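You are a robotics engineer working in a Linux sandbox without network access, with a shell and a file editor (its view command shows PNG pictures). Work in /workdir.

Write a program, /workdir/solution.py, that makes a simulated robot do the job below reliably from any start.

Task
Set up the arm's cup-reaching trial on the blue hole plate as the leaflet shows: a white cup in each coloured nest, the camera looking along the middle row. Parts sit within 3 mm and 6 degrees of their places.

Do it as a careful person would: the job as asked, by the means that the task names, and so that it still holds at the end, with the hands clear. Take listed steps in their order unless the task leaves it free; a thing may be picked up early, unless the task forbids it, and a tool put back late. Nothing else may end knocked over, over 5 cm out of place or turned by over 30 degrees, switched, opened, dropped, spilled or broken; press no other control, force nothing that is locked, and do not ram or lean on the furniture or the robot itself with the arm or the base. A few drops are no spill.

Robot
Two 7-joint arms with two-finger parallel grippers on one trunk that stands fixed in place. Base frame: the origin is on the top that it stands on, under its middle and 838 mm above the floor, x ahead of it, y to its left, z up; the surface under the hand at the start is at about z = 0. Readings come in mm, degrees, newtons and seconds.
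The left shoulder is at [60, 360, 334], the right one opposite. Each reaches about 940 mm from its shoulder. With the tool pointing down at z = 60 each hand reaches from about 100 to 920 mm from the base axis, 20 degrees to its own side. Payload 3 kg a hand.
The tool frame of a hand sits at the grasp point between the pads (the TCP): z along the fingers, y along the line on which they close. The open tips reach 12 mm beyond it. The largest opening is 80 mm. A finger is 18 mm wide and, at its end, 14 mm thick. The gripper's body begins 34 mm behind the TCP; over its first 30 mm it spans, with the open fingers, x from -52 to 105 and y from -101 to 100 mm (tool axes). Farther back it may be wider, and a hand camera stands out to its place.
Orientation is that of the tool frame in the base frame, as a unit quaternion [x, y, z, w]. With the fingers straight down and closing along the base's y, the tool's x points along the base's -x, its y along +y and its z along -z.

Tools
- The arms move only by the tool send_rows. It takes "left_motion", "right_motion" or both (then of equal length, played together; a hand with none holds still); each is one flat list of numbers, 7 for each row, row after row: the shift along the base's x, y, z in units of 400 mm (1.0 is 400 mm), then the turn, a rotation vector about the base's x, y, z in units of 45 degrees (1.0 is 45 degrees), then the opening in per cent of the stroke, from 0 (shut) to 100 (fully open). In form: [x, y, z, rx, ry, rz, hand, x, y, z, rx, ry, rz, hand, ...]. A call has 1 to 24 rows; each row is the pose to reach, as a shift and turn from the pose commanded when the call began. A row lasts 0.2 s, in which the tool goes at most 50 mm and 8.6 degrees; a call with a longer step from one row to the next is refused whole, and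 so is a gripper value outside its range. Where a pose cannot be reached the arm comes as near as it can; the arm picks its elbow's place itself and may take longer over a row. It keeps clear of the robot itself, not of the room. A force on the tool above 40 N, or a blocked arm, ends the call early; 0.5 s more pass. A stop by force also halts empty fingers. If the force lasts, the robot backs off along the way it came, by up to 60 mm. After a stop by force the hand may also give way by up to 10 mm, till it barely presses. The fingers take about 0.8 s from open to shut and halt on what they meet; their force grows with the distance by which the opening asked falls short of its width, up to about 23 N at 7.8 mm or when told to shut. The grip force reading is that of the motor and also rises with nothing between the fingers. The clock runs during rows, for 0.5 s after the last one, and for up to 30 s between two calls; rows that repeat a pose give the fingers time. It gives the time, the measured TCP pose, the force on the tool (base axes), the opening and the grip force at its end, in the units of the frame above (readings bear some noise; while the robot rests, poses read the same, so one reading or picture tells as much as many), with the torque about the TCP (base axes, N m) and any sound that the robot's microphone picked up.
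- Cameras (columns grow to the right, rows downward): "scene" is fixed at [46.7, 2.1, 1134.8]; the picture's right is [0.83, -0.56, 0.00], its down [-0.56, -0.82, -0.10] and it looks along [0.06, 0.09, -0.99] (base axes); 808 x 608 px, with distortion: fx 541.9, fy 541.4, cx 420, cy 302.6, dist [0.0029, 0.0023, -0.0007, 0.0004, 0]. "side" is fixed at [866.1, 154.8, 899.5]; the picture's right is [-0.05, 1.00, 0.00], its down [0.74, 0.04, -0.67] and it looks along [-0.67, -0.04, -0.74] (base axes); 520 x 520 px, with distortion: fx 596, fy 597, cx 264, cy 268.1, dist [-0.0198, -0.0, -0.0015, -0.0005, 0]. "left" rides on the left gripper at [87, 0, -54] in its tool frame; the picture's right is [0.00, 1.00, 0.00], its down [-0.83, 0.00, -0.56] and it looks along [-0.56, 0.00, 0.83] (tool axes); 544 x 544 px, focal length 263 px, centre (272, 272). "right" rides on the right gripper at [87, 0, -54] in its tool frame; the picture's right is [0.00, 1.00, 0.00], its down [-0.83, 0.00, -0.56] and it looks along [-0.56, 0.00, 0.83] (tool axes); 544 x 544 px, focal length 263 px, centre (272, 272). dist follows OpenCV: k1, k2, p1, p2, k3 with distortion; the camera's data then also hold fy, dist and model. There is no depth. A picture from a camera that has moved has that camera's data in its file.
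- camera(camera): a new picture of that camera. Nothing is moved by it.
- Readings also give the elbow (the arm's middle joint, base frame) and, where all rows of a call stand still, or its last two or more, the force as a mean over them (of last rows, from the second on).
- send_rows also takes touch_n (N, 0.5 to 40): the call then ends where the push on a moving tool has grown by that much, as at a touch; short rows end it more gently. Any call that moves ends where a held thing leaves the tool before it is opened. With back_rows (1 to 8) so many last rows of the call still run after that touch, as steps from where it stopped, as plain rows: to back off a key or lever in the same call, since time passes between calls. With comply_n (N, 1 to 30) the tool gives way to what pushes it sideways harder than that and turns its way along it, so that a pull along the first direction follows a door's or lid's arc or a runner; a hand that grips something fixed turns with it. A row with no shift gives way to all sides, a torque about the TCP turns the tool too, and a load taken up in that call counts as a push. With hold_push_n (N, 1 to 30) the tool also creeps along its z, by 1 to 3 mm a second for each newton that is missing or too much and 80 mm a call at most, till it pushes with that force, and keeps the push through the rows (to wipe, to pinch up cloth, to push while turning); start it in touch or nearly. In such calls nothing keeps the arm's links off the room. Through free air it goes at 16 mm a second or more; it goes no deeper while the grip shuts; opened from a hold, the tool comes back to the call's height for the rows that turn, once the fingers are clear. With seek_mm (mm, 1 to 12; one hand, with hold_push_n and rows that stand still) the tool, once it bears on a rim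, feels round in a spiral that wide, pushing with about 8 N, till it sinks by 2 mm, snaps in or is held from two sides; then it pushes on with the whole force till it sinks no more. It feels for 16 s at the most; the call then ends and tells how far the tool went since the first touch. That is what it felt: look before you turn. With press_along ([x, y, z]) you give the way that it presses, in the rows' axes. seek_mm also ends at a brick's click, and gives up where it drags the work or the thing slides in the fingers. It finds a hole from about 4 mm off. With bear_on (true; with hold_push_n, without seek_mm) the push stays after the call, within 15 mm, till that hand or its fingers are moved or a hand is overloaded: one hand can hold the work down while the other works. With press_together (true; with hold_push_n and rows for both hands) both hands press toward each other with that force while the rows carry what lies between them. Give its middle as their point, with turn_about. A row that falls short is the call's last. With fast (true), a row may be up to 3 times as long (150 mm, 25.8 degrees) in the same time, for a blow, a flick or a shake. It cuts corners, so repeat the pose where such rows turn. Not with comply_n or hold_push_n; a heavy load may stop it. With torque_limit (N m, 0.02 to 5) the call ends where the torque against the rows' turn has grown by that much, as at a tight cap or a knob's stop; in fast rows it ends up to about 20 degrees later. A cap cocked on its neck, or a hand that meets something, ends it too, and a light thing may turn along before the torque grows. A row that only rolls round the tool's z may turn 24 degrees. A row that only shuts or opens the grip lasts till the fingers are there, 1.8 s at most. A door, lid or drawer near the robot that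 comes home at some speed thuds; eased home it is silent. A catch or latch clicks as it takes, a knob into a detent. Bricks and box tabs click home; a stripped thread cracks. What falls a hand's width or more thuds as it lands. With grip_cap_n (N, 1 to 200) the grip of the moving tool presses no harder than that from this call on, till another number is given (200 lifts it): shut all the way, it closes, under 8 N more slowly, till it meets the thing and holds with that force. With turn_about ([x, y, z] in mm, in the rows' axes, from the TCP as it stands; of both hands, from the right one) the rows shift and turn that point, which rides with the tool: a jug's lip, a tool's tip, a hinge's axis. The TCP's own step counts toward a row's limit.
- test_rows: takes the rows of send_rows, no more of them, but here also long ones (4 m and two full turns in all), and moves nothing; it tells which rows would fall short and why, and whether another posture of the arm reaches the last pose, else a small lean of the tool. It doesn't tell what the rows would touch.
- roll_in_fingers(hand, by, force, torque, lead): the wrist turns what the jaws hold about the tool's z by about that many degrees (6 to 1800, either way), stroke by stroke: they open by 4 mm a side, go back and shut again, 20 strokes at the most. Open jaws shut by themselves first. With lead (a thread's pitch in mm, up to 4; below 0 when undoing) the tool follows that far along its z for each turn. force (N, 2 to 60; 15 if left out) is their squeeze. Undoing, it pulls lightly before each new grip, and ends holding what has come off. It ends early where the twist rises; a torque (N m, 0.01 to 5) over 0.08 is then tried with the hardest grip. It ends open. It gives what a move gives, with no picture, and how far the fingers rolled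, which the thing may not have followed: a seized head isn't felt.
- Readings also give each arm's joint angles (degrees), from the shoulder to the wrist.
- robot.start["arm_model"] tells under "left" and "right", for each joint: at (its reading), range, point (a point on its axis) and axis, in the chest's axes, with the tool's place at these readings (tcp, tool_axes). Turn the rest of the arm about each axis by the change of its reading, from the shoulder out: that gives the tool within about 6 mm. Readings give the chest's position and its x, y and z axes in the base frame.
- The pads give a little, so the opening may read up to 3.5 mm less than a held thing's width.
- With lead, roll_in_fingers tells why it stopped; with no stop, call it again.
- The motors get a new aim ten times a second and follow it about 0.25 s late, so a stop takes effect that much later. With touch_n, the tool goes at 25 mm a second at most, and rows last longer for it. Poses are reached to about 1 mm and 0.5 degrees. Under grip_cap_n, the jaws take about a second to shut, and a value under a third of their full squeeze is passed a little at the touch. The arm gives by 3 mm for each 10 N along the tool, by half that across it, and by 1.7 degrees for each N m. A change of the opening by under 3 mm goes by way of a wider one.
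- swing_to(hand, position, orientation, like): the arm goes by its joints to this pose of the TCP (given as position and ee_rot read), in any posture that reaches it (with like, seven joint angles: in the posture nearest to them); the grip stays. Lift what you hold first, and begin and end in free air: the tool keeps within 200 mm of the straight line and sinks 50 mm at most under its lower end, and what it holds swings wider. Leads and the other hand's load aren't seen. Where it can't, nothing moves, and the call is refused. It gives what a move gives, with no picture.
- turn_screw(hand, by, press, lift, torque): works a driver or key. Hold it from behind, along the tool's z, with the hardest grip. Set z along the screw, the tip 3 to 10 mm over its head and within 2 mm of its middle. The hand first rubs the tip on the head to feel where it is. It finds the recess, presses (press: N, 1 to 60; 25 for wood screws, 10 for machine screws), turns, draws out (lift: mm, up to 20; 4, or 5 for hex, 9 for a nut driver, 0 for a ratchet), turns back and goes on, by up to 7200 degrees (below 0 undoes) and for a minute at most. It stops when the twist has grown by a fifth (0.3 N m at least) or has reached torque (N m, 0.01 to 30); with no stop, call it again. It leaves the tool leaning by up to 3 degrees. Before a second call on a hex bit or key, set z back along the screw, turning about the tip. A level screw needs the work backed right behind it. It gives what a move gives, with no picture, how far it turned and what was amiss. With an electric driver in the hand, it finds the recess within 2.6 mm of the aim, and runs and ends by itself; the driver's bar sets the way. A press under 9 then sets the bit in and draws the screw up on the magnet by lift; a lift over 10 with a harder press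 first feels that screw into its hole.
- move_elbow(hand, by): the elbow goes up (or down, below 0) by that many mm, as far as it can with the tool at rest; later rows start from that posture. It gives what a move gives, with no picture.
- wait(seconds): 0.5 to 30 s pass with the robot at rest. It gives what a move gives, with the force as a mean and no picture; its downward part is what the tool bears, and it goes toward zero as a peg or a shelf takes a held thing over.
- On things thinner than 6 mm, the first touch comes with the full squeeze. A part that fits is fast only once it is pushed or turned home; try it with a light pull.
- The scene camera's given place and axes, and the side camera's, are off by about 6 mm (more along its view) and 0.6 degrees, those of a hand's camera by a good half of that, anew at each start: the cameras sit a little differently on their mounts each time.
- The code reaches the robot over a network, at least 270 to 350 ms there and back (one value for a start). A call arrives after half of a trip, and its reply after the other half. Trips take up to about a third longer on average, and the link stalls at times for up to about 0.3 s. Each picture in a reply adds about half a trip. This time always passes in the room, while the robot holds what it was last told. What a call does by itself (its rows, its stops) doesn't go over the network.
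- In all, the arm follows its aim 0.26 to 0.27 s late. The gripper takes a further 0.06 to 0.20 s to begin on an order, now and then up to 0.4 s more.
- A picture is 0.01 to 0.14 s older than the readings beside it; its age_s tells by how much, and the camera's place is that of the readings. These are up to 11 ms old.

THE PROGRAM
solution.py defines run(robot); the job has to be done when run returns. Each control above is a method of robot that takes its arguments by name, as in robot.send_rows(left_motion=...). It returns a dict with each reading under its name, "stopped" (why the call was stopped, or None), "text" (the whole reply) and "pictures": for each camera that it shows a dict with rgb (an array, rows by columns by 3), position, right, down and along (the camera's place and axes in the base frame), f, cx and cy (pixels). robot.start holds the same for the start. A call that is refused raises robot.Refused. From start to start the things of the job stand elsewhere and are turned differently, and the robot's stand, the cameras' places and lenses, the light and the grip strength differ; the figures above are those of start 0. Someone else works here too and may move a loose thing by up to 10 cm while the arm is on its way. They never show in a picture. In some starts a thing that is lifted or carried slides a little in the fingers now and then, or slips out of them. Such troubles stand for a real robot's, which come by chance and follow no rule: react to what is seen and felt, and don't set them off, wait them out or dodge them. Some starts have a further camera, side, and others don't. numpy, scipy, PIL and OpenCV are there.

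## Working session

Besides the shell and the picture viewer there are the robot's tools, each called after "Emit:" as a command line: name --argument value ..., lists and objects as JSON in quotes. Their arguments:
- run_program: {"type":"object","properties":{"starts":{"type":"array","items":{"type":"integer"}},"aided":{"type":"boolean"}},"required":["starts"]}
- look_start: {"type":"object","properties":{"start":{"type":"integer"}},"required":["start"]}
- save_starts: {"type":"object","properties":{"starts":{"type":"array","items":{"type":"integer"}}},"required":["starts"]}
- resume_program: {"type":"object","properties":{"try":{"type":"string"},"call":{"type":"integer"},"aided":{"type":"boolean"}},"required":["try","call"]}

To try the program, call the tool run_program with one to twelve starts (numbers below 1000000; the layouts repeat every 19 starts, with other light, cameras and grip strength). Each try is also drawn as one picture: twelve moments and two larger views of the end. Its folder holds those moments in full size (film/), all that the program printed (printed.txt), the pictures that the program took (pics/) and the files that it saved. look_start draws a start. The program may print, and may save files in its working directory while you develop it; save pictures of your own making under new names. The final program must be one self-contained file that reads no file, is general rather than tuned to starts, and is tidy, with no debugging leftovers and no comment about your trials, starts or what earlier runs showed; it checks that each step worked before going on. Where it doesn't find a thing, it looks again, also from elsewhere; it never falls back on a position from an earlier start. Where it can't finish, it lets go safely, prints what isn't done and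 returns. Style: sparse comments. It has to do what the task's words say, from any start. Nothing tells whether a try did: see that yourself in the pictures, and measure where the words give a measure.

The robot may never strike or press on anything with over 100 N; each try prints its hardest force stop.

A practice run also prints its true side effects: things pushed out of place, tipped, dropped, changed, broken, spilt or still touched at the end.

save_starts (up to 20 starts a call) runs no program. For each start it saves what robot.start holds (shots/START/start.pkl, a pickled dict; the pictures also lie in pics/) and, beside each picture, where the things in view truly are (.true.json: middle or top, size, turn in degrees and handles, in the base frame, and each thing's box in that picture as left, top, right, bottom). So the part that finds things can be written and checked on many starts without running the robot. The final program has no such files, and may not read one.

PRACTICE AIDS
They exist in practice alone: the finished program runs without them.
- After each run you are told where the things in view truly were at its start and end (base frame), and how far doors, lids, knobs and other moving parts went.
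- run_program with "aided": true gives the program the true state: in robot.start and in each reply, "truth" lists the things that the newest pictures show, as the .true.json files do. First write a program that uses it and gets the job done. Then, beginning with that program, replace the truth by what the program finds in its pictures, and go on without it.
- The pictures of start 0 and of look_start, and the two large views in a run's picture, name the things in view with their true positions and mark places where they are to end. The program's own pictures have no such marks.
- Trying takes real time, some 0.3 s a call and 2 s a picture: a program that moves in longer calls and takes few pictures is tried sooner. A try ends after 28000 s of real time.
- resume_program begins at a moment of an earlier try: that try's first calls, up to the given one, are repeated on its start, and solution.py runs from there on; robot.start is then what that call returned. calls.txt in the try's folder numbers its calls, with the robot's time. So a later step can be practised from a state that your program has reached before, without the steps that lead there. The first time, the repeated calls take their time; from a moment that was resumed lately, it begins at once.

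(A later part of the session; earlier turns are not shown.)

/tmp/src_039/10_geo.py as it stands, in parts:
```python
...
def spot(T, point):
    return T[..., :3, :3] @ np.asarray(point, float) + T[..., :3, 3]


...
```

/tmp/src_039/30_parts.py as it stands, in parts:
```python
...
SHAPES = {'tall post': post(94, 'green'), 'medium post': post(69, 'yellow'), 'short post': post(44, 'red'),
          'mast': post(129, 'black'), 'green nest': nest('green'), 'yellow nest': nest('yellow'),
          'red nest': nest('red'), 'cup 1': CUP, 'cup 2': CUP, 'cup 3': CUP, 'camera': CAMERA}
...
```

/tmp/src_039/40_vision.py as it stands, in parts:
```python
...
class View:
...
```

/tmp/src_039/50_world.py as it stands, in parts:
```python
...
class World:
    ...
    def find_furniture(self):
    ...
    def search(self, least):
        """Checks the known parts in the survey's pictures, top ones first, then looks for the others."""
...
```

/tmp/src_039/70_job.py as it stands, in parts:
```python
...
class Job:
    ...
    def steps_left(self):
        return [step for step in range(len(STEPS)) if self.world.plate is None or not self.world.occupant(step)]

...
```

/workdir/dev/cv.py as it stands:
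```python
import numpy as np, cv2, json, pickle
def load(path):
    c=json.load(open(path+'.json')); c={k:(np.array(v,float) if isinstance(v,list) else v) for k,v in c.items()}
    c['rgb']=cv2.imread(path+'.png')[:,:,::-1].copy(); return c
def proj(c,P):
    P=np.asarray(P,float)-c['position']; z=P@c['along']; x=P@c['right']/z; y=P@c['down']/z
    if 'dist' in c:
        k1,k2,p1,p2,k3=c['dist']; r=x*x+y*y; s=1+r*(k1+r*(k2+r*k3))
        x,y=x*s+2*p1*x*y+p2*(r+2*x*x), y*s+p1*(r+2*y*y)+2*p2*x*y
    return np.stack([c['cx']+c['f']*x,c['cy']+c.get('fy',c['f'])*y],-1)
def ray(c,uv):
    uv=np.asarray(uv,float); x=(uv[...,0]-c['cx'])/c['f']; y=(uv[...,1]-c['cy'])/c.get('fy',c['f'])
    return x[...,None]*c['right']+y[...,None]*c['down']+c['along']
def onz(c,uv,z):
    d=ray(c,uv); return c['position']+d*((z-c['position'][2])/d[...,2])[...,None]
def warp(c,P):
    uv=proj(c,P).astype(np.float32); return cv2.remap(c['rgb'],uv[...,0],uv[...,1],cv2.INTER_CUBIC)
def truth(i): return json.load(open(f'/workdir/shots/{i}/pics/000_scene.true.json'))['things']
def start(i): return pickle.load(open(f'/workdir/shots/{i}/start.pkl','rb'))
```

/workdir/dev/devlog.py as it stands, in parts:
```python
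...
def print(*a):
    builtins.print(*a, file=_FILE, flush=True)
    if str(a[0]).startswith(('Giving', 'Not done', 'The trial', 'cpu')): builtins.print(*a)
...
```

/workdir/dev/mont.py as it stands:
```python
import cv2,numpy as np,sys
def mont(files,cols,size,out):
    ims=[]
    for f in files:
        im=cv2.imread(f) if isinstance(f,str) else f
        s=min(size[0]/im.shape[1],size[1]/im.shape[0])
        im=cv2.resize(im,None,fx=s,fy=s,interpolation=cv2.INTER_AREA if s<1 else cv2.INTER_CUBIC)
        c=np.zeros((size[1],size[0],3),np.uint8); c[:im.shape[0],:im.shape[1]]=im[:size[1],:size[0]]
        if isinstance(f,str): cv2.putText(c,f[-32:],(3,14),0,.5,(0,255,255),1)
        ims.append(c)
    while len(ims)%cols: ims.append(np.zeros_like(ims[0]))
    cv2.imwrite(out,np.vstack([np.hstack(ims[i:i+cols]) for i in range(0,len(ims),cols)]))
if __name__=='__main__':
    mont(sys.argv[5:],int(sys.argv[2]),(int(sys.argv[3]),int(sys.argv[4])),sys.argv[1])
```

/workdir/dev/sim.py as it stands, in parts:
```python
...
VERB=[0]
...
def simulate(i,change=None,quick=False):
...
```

View /workdir/runs/043_start1029/film.png

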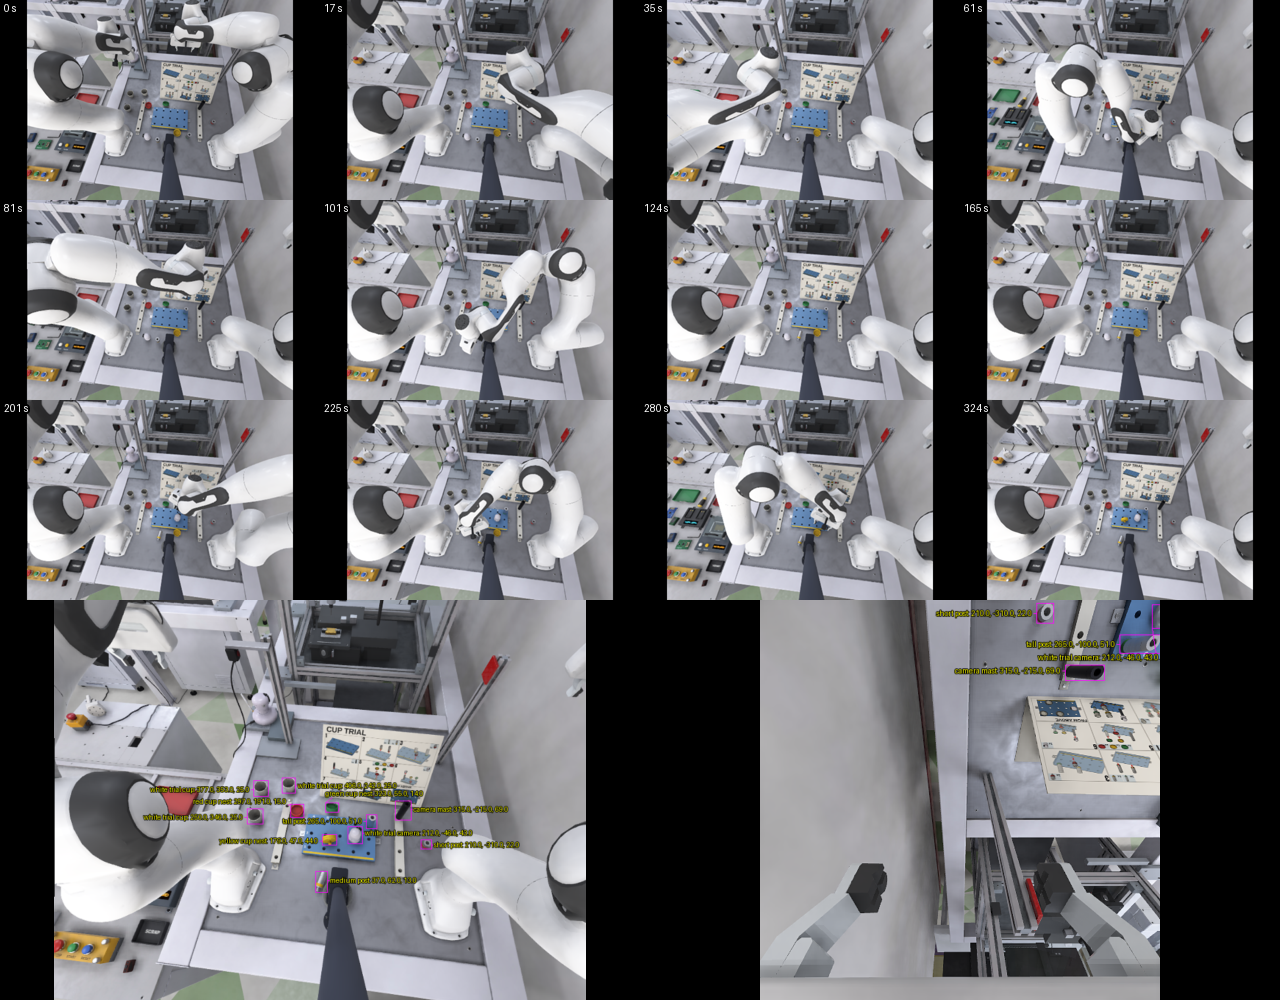

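```bash
cd /workdir
ls runs/043_start1029/pics | grep png | tr '\n' ' '; cat dev/sim.py; cat dev/data.py; cat dev/shots.py
```

```text
000_left.png 000_right.png 000_scene.png 000_side.png 007_right.png 010_right.png 013_right.png 015_right.png 019_left.png 022_left.png 024_left.png 027_left.png 029_left.png 033_left.png 040_left.png 046_left.png 054_right.png 067_right.png 069_right.png 072_right.png 074_right.png 079_left.png 082_left.png 084_left.png 086_left.png 089_left.png 095_right.png 102_right.png 108_right.png 111_right.png 115_right.png 122_right.png 125_right.png 127_right.png 129_right.png 133_left.png 135_left.png 137_left.png 139_left.png 141_left.png 145_left.png 152_left.png 160_left.png """planner-level simulation: perfect perception, kinematic robot.  sim.py layouts... | sim.py drop seed n"""
from data import *
from mock import Mock
import builtins
G=globals(); import data
VERB=[0]
def quiet(*a):
    s=' '.join(map(str,a))
    if VERB[0]>1 or (VERB[0] and not s.startswith('  ')): builtins.print(s)
    elif not s.startswith(('  ','MOVE','PUSH','The trial')): NOTES.append(s)
data.print=quiet; NOTES=[]
data.DEV_SAVE=lambda j:None
data.fit_in_hand=lambda name,tool,grip,view,solids:(grip,1.)
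data.fit_lens=lambda T,*a:(T,1.)
class Sim(Job):
    def picture(s,arm): return None
    def survey(s):
        s.sweep(0); s.unsure=False
        if s.world.plate is None: s.world.plate,s.world.leaflet,s.world.parts=s.truth
    def check(s,name): return s.world.parts[name]
    def push(s,name,hand,entry,start,stroke):
        Job.push(s,name,hand,entry,start,stroke); s.moves.append(f'PUSH-{name[0]+name.split()[-1][0]}:{hand[0]}{stroke[:2].round()}z{start[2,3]:.0f}l{180-np.degrees(tilt(start)):.0f}')
    def holding(s): return s.world.held is not None
    def lower(s,target,socket):
        s.arm.slide(target@np.linalg.inv(s.grip)); s.moves.append(f"{s.world.held[0]+s.world.held.split()[-1][0]}:{s.arm.hand[0]}{s.plan.cost:.1f}"+('' if any(np.linalg.norm(gap(target,x)[0])<1 for x in s.world.seats(s.world.held)) else f'*{np.degrees(tilt(target)):.0f}')); return np.zeros(3)
def simulate(i,change=None,quick=False):
    r=Mock(data.__dict__,i); j=Sim(r); j.moves=[]; j.truth=list(pickle.load(open(f'/workdir/dev/w{i}.pkl','rb'))); j.truth[0][2,3]=0; NOTES.clear()
    if change: change(j)
    t0=time.time()
    if quick:
        j.sweep=lambda n:[]
        for h,a in j.arms.items(): r.q[h]=PARKED.copy()
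        r.start=r.reply(); j.arms={h:Arm(r,h) for h in SIDE}; j.arm=j.arms['right']; j.rise=lambda *a:None
    try: j.build(); res='ok'
    except (Stuck,Trouble) as e: res='STUCK '+str(e)
    j.let_go()
    print(i,res,f'{r.t:.0f}s cpu {time.time()-t0:.0f}',' '.join(j.moves),NOTES,flush=True); return j
def fallen(name,lean,rng):
    """everything else done (or, for parts with later steps, those left where they were); this part lies somewhere"""
    def change(j):
        W=World(); W.plate,W.leaflet,W.parts=j.truth; sh=SHAPES[name]; cups=iter(['cup 1','cup 2','cup 3'])
        order=[next(cups) if k=='cup' else k for k,_ in STEPS]; me=order.index(name)
        for k,n in enumerate(order[:me]): W.parts[n]=W.seat(k)
        h=dict(sh.rests)[lean]
        for _ in range(999):
            p=W.plate@pose((rng.uniform(-330,330),rng.uniform(-400,400),0) if os.environ.get('WIDE') else (rng.uniform(-220,180),rng.uniform(-330,380),0))
            T=pose(p[:3,3]+h*UP,turn(2,rng.uniform(0,7))@turn(1,rad(lean))@turn(2,rng.uniform(0,7)))@pose(-sh.middle)
            if name=='camera' and lean==93: T=T@level_spin(T)@spin(2,rad(rng.choice([-1,1])*rng.uniform(0,120)+rng.choice([0,180])))
            B=part_balls(name)[:,:3]; T=raised(T,-carry(T,B)[:,2].min())
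            if np.all(np.abs(spot(np.linalg.inv(W.plate),p[:3,3])[:2])<(60,115)): T=raised(T,18.)
            if distance(W.hiding(name),carry(T,B)).min()>-.5 and (lean!=93 or spot(T,sh.middle)[2]%18<5.5): break
        W.parts[name]=T; print(name,lean,spot(T,sh.middle).round(),end=' ')
        j.steps_left=lambda:[k for k in Job.steps_left(j) if k<=me]
    return change
def jittered(rng):
    """estimates a little off, and one loose part moved by up to 10 cm"""
    def change(j):
        W=World(); W.plate,W.leaflet,W.parts=j.truth
        for n,T in W.parts.items():
            if T[2,3]<3 or tilt(T)>.1: W.parts[n]=nudged(T,spot(T,SHAPES[n].middle),np.r_[rng.normal(0,.7,2),0,0,0,rng.normal(0,2)])
        for _ in range(999):
            n=rng.choice(list(W.parts)); T=W.parts[n]
            if spot(T,SHAPES[n].middle)[2]>50 or (tilt(T)<.1 and T[2,3]>2): continue
            U=pose(around(rng.uniform(40,100),0,rng.uniform(0,7)))@T; m=spot(U,SHAPES[n].middle)
            if ball_room(W.hiding(n)[1:],U,part_balls(n))>8 and np.hypot(*m[:2])>120: W.parts[n]=U; print(n,m.round(),end=' '); break
    return change
def moved_stand(dx,dy):
    def change(j):
        P,L,parts=j.truth; S=pose((310+dx-P[0,3],10+dy-P[1,3],0)); j.truth=[S@P,S@L,{n:S@T for n,T in parts.items()}]
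        W=World(); W.plate,W.leaflet,W.parts=j.truth; rng=np.random.default_rng(0); print((dx,dy),end=' ')
        for n,T in W.parts.items():
            for _ in range(999):
                U=W.parts[n]; m=spot(U,SHAPES[n].middle)
                if np.hypot(*m[:2])>85 and m[0]>20 and ball_room(PEDESTALS,U,part_balls(n))>40 and (U is T or ball_room(W.hiding(n)[1:],U,part_balls(n))>15): break
                W.parts[n]=pose((rng.uniform(0,250),rng.uniform(-150,150),0))@T
    return change
def from_run(name,k=-1):
    def change(j):
        l=Run(name).L[k]; j.truth=[l['plate'],l['leaflet'],dict(l['parts'])]
    return change
if __name__=='__main__':
    a=sys.argv[1:]
    if a[0]=='-v': VERB[0]=1; a=a[1:]
    if a[0]=='drop':
        for seed in range(int(a[3]),int(a[4])):
            rng=np.random.default_rng(seed); simulate(seed%19,fallen(a[1],int(a[2]),rng),True)
    elif a[0]=='jitter':
        for seed in range(int(a[1]),int(a[2])): print(seed,end=' '); simulate(seed%19,jittered(np.random.default_rng(seed)),True)
    elif a[0]=='stand':
        O=[(0,-50),(50,0),(-50,0),(0,100),(0,-100),(100,0),(-100,50),(-100,-50),(50,50),(-50,-50),(-100,100)]
        for seed in range(int(a[1]),int(a[2])): print(seed,end=' '); simulate(seed%19,moved_stand(*O[seed%len(O)]),True)
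    elif a[0]=='run': simulate(int(a[1].split('start')[1])%19,from_run(a[1],int(a[2])),True)
    else:
        for i in map(int,a): simulate(i)
import sys,glob,pickle,json,time,os; sys.path.insert(0,'/workdir/dev')
import numpy as np, cv2
from cv import load, truth
from mont import mont
np.set_printoptions(suppress=True,precision=2,linewidth=190)
for f in sorted(glob.glob(os.environ.get('SRC','/workdir/src')+'/*.py')): exec(compile(open(f).read(),f,'exec'))
def survey_dir(i): return f'/workdir/data/{i}'
def fake_arm(h,q):
    a=Arm.__new__(Arm); a.hand=h; a.q=q; return a
def survey(i):
    d=survey_dir(i); L=pickle.load(open(d+'/log.pkl','rb'))
    fs=sorted(f[:-4] for f in glob.glob(d+'/pics/*.png') if ('left' in f or 'right' in f) and '/000_' not in f)
    V=[]
    for f,l in zip(fs,L):
        p=load(f); o='left' if l[0]=='right' else 'right'
        v=View(p,l[0],l[3],np.eye(4),arm_solids(l[0],l[1])[:12]+arm_solids(o,l[4])); v.rgb=p['rgb']; V.append(v)
    return V
def world(i):
    W=World()
    W.views=survey(i)
    W.find_furniture(); return W
def calibrated(i):
    W=world(i); return W.views,W.plate,W.mounts
class Run:
    def __init__(self,name):
        self.d=glob.glob(f'/workdir/runs/{name}')[0]; self.L=pickle.load(open(self.d+'/log.pkl','rb'))
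        self.fs=sorted(f[:-4] for f in glob.glob(self.d+'/pics/*.png') if ('left' in f[-10:] or 'right' in f[-10:]) and '/000_' not in f)
    def view(self,k,mount=None):
        l=self.L[k]; p=load(self.fs[k]); h=l['hand']
        v=View(p,h,l['width'],l['mount'] if mount is None else mount,arm_solids(h,l['q'])[:12]+arm_solids(OTHER[h],l['other_q'])); v.rgb=p['rgb']; return v
    def world(self,k,views=()):
        l=self.L[k]; W=World(); W.plate,W.leaflet,W.parts,W.held=l['plate'],l['leaflet'],dict(l['parts']),l['held']
        for m in self.L[:k:-1]+self.L[:k+1]:
            if m['plate'] is not None: W.mounts[m['hand']]=m['mount']
        W.views=[self.view(j,W.mounts[self.L[j]['hand']]) for j in views]
        return W
def draw(v,shape,T,size=260,gamma=.8,marks=True):
    uv=v.project(spot(T,shape.middle)[None])[0]; d=np.linalg.norm(v.place[:3,3]-spot(T,shape.middle)); r=max(shape.length/2+12,42)*263/d*1.25; s=size/2/r
    A=np.array([[s,0,size/2-s*uv[0]],[0,s,size/2-s*uv[1]]]); im=cv2.warpAffine(v.rgb[:,:,::-1].copy(),A,(size,size),flags=cv2.INTER_CUBIC); im=np.uint8(255*(im/255.)**gamma)
    p,w,q,_=shape.outline(spot(np.linalg.inv(T),v.place[:3,3]))
    for x in (v.project(carry(T,p))@A[:,:2].T+A[:,2]) if marks else []: cv2.circle(im,tuple(np.int32(x*8)),8,(255,0,255),-1,cv2.LINE_AA,3)
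    return im
NAMES={'tall post':'tall post','medium post':'medium post','short post':'short post','camera mast':'mast','green cup nest':'green nest','yellow cup nest':'yellow nest','red cup nest':'red nest','white trial camera':'camera','white trial cup':'cup 1'}
def true_of(l,name,near):
    c=[t for t in (l['truth'] or []) if SHAPES.get(NAMES.get(t['name'])) is SHAPES[name]]
    return min(c,key=lambda t:np.linalg.norm(np.array(t['centre'])-near)) if c else None
def mid(name,T): return spot(T,SHAPES[name].middle+((0,-3.3,0) if name=='camera' else 0))
import glob,sys,os
sys.path.insert(0,'/workdir/dev')
from mont import mont
import cv2
d=glob.glob('/workdir/runs/'+sys.argv[1])[0]; os.chdir(d)
calls=[l.split() for l in open('calls.txt')]
cam=[int(c[0]) for c in calls if c[3]=='camera']
pics=sorted(f for f in glob.glob('pics/*.png') if not f.startswith('pics/000'))
m=dict(zip(cam,pics))
a,b=int(sys.argv[2]),int(sys.argv[3])
ks=[k for k in cam if a<=k<=b]
ims=[]
for k in ks:
    im=cv2.imread(m[k]); cv2.putText(im,f'call {k} {m[k][5:-4]}',(5,25),0,.8,(0,255,255),2); ims.append(im)
cols=int(sys.argv[4]) if len(sys.argv)>4 else 4
mont(ims,cols,(1280//cols,1280//cols),'/tmp/m.png'); print(ks)
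```

```bash
cd /workdir; python3 - <<'E'
import cv2,numpy as np
d='runs/043_start1029/'
import glob
print(glob.glob(d+'film/*'))
im=cv2.imread(sorted(glob.glob(d+'film/*'))[-1]); print(im.shape)
ims=[cv2.resize(cv2.imread(d+f'pics/{n}.png'),(430,430)) for n in ['054_right','074_right','089_left','095_right','129_right','141_left']]
cv2.imwrite('/tmp/m.png',np.vstack([np.hstack(ims[:3]),np.hstack(ims[3:])]))
E
```

```text
['runs/043_start1029/film/06_124s.png', 'runs/043_start1029/film/07_165s.png', 'runs/043_start1029/film/01_17s.png', 'runs/043_start1029/film/05_101s.png', 'runs/043_start1029/film/04_81s.png', 'runs/043_start1029/film/00_0s.png', 'runs/043_start1029/film/03_61s.png', 'runs/043_start1029/film/08_201s.png', 'runs/043_start1029/film/11_324s.png', 'runs/043_start1029/film/09_225s.png', 'runs/043_start1029/film/02_35s.png', 'runs/043_start1029/film/10_280s.png']
(400, 640, 3)
```

View /tmp/m.png

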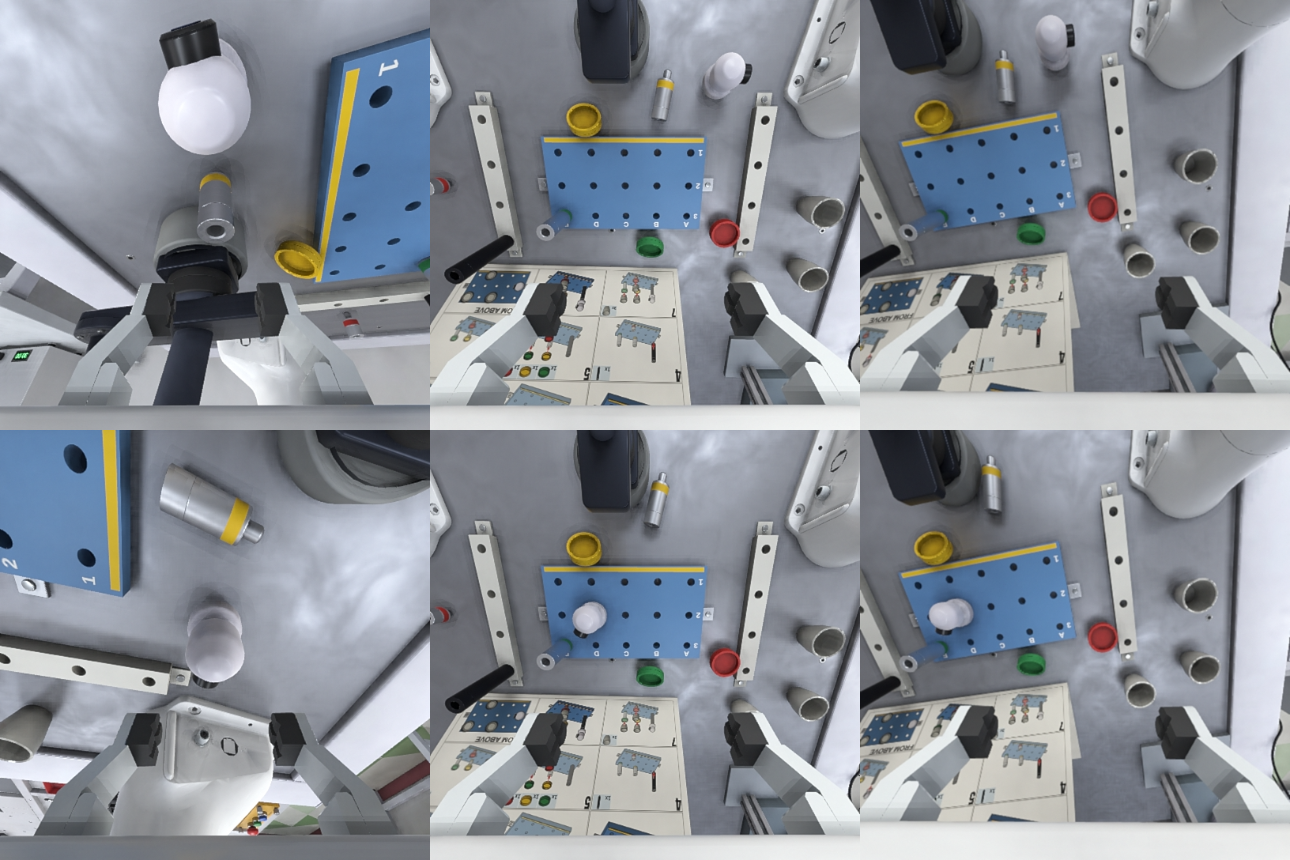

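```bash
cd /workdir/dev; export OMP_NUM_THREADS=1 OPENBLAS_NUM_THREADS=1; cat > r1029.py <<'E'
from data import *
d='/workdir/runs/043_start1029/pics/'
def views(ns):
    V=[]
    for n in ns:
        p=load(d+n); h=n[4:]; v=View(p,h,80,np.eye(4),[]); v.rgb=p['rgb']; V.append(v)
    return V
for tag,ns in (('a','067_right 069_right 072_right 074_right 079_left 082_left 084_left 086_left 089_left'),('b','122_right 125_right 127_right 129_right 133_left 135_left 137_left 139_left 141_left')):
    W=World(); W.views=views(ns.split()); W.find_furniture(); W.search(.3)
    pickle.dump((W.plate,W.leaflet,W.parts),open(f'/tmp/s1029{tag}.pkl','wb'))
    T=W.parts['medium post']; print(tag,spot(T,SHAPES['medium post'].middle),T[:3,2])
E
python3 r1029.py | grep -E '^(a|b) '
cat > s1029.py <<'E'
from sim import *
def ch(tag):
    def change(j):
        j.truth=list(pickle.load(open(f'/tmp/s1029{tag}.pkl','rb')))
        j.steps_left=lambda:[k for k in Job.steps_left(j) if k<=1]
    return change
if __name__=='__main__':
    VERB[0]=1
    for t in sys.argv[1:]: simulate(3,ch(t),True)
E
python3 s1029.py a & python3 s1029.py b > /tmp/b.txt; wait; cat /tmp/b.txt; python3 shots.py '043_start1029' 80 105 2; sed -n 78,108p ../runs/043_start1029/calls.txt | tr '\n' ';'
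```

```text
a [70.11 72.44 12.35] [ 0.98 -0.18  0.01]
b [37.3  62.1  11.45] [ 0.97 -0.25  0.03]
MOVE camera right 3.8 to [175. 235.   4.] 120 hold [ 0.  0. 56.] 0.0 open 54.4
PUSH medium post right [117.  87.  25.] [-36. -10.   0.] 45.0
MOVE yellow nest left 6.9 to [166.  36.  44.] 2 hold [-7.  1. 27.] 70.0 open 66
3 STUCK I find no way to grasp the medium post 78s cpu 47 cc:r3.8*0 PUSH-mp:r[-36. -10.]z25l45 yn:l6.9*90 []
MOVE yellow nest left 7.0 to [166.  37.  44.] 2 hold [-7.  1. 27.] 70.0 open 66
3 STUCK I find no way to grasp the medium post 31s cpu 20 yn:l7.0*90 []
[81, 86, 88, 91, 97, 99, 101, 103]
78 180.1 s send_rows;79 182.3 s swing_to;80 184.4 s swing_to;81 184.7 s camera;82 187.8 s send_rows;83 190.9 s send_rows;84 192.7 s send_rows;85 194.8 s send_rows;86 195.1 s camera;87 201.2 s swing_to;88 201.5 s camera;89 213.2 s send_rows;90 218.5 s swing_to;91 218.8 s camera;92 222.8 s send_rows;93 225.2 s send_rows;94 227.2 s send_rows;95 232.9 s swing_to;96 234.5 s send_rows;97 234.8 s camera;98 237.5 s swing_to;99 237.8 s camera;100 240.3 s swing_to;101 240.6 s camera;102 243.9 s swing_to;103 244.2 s camera;104 248.0 s swing_to;105 251.6 s swing_to;106 251.9 s camera;107 253.8 s swing_to;108 254.1 s camera;
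```

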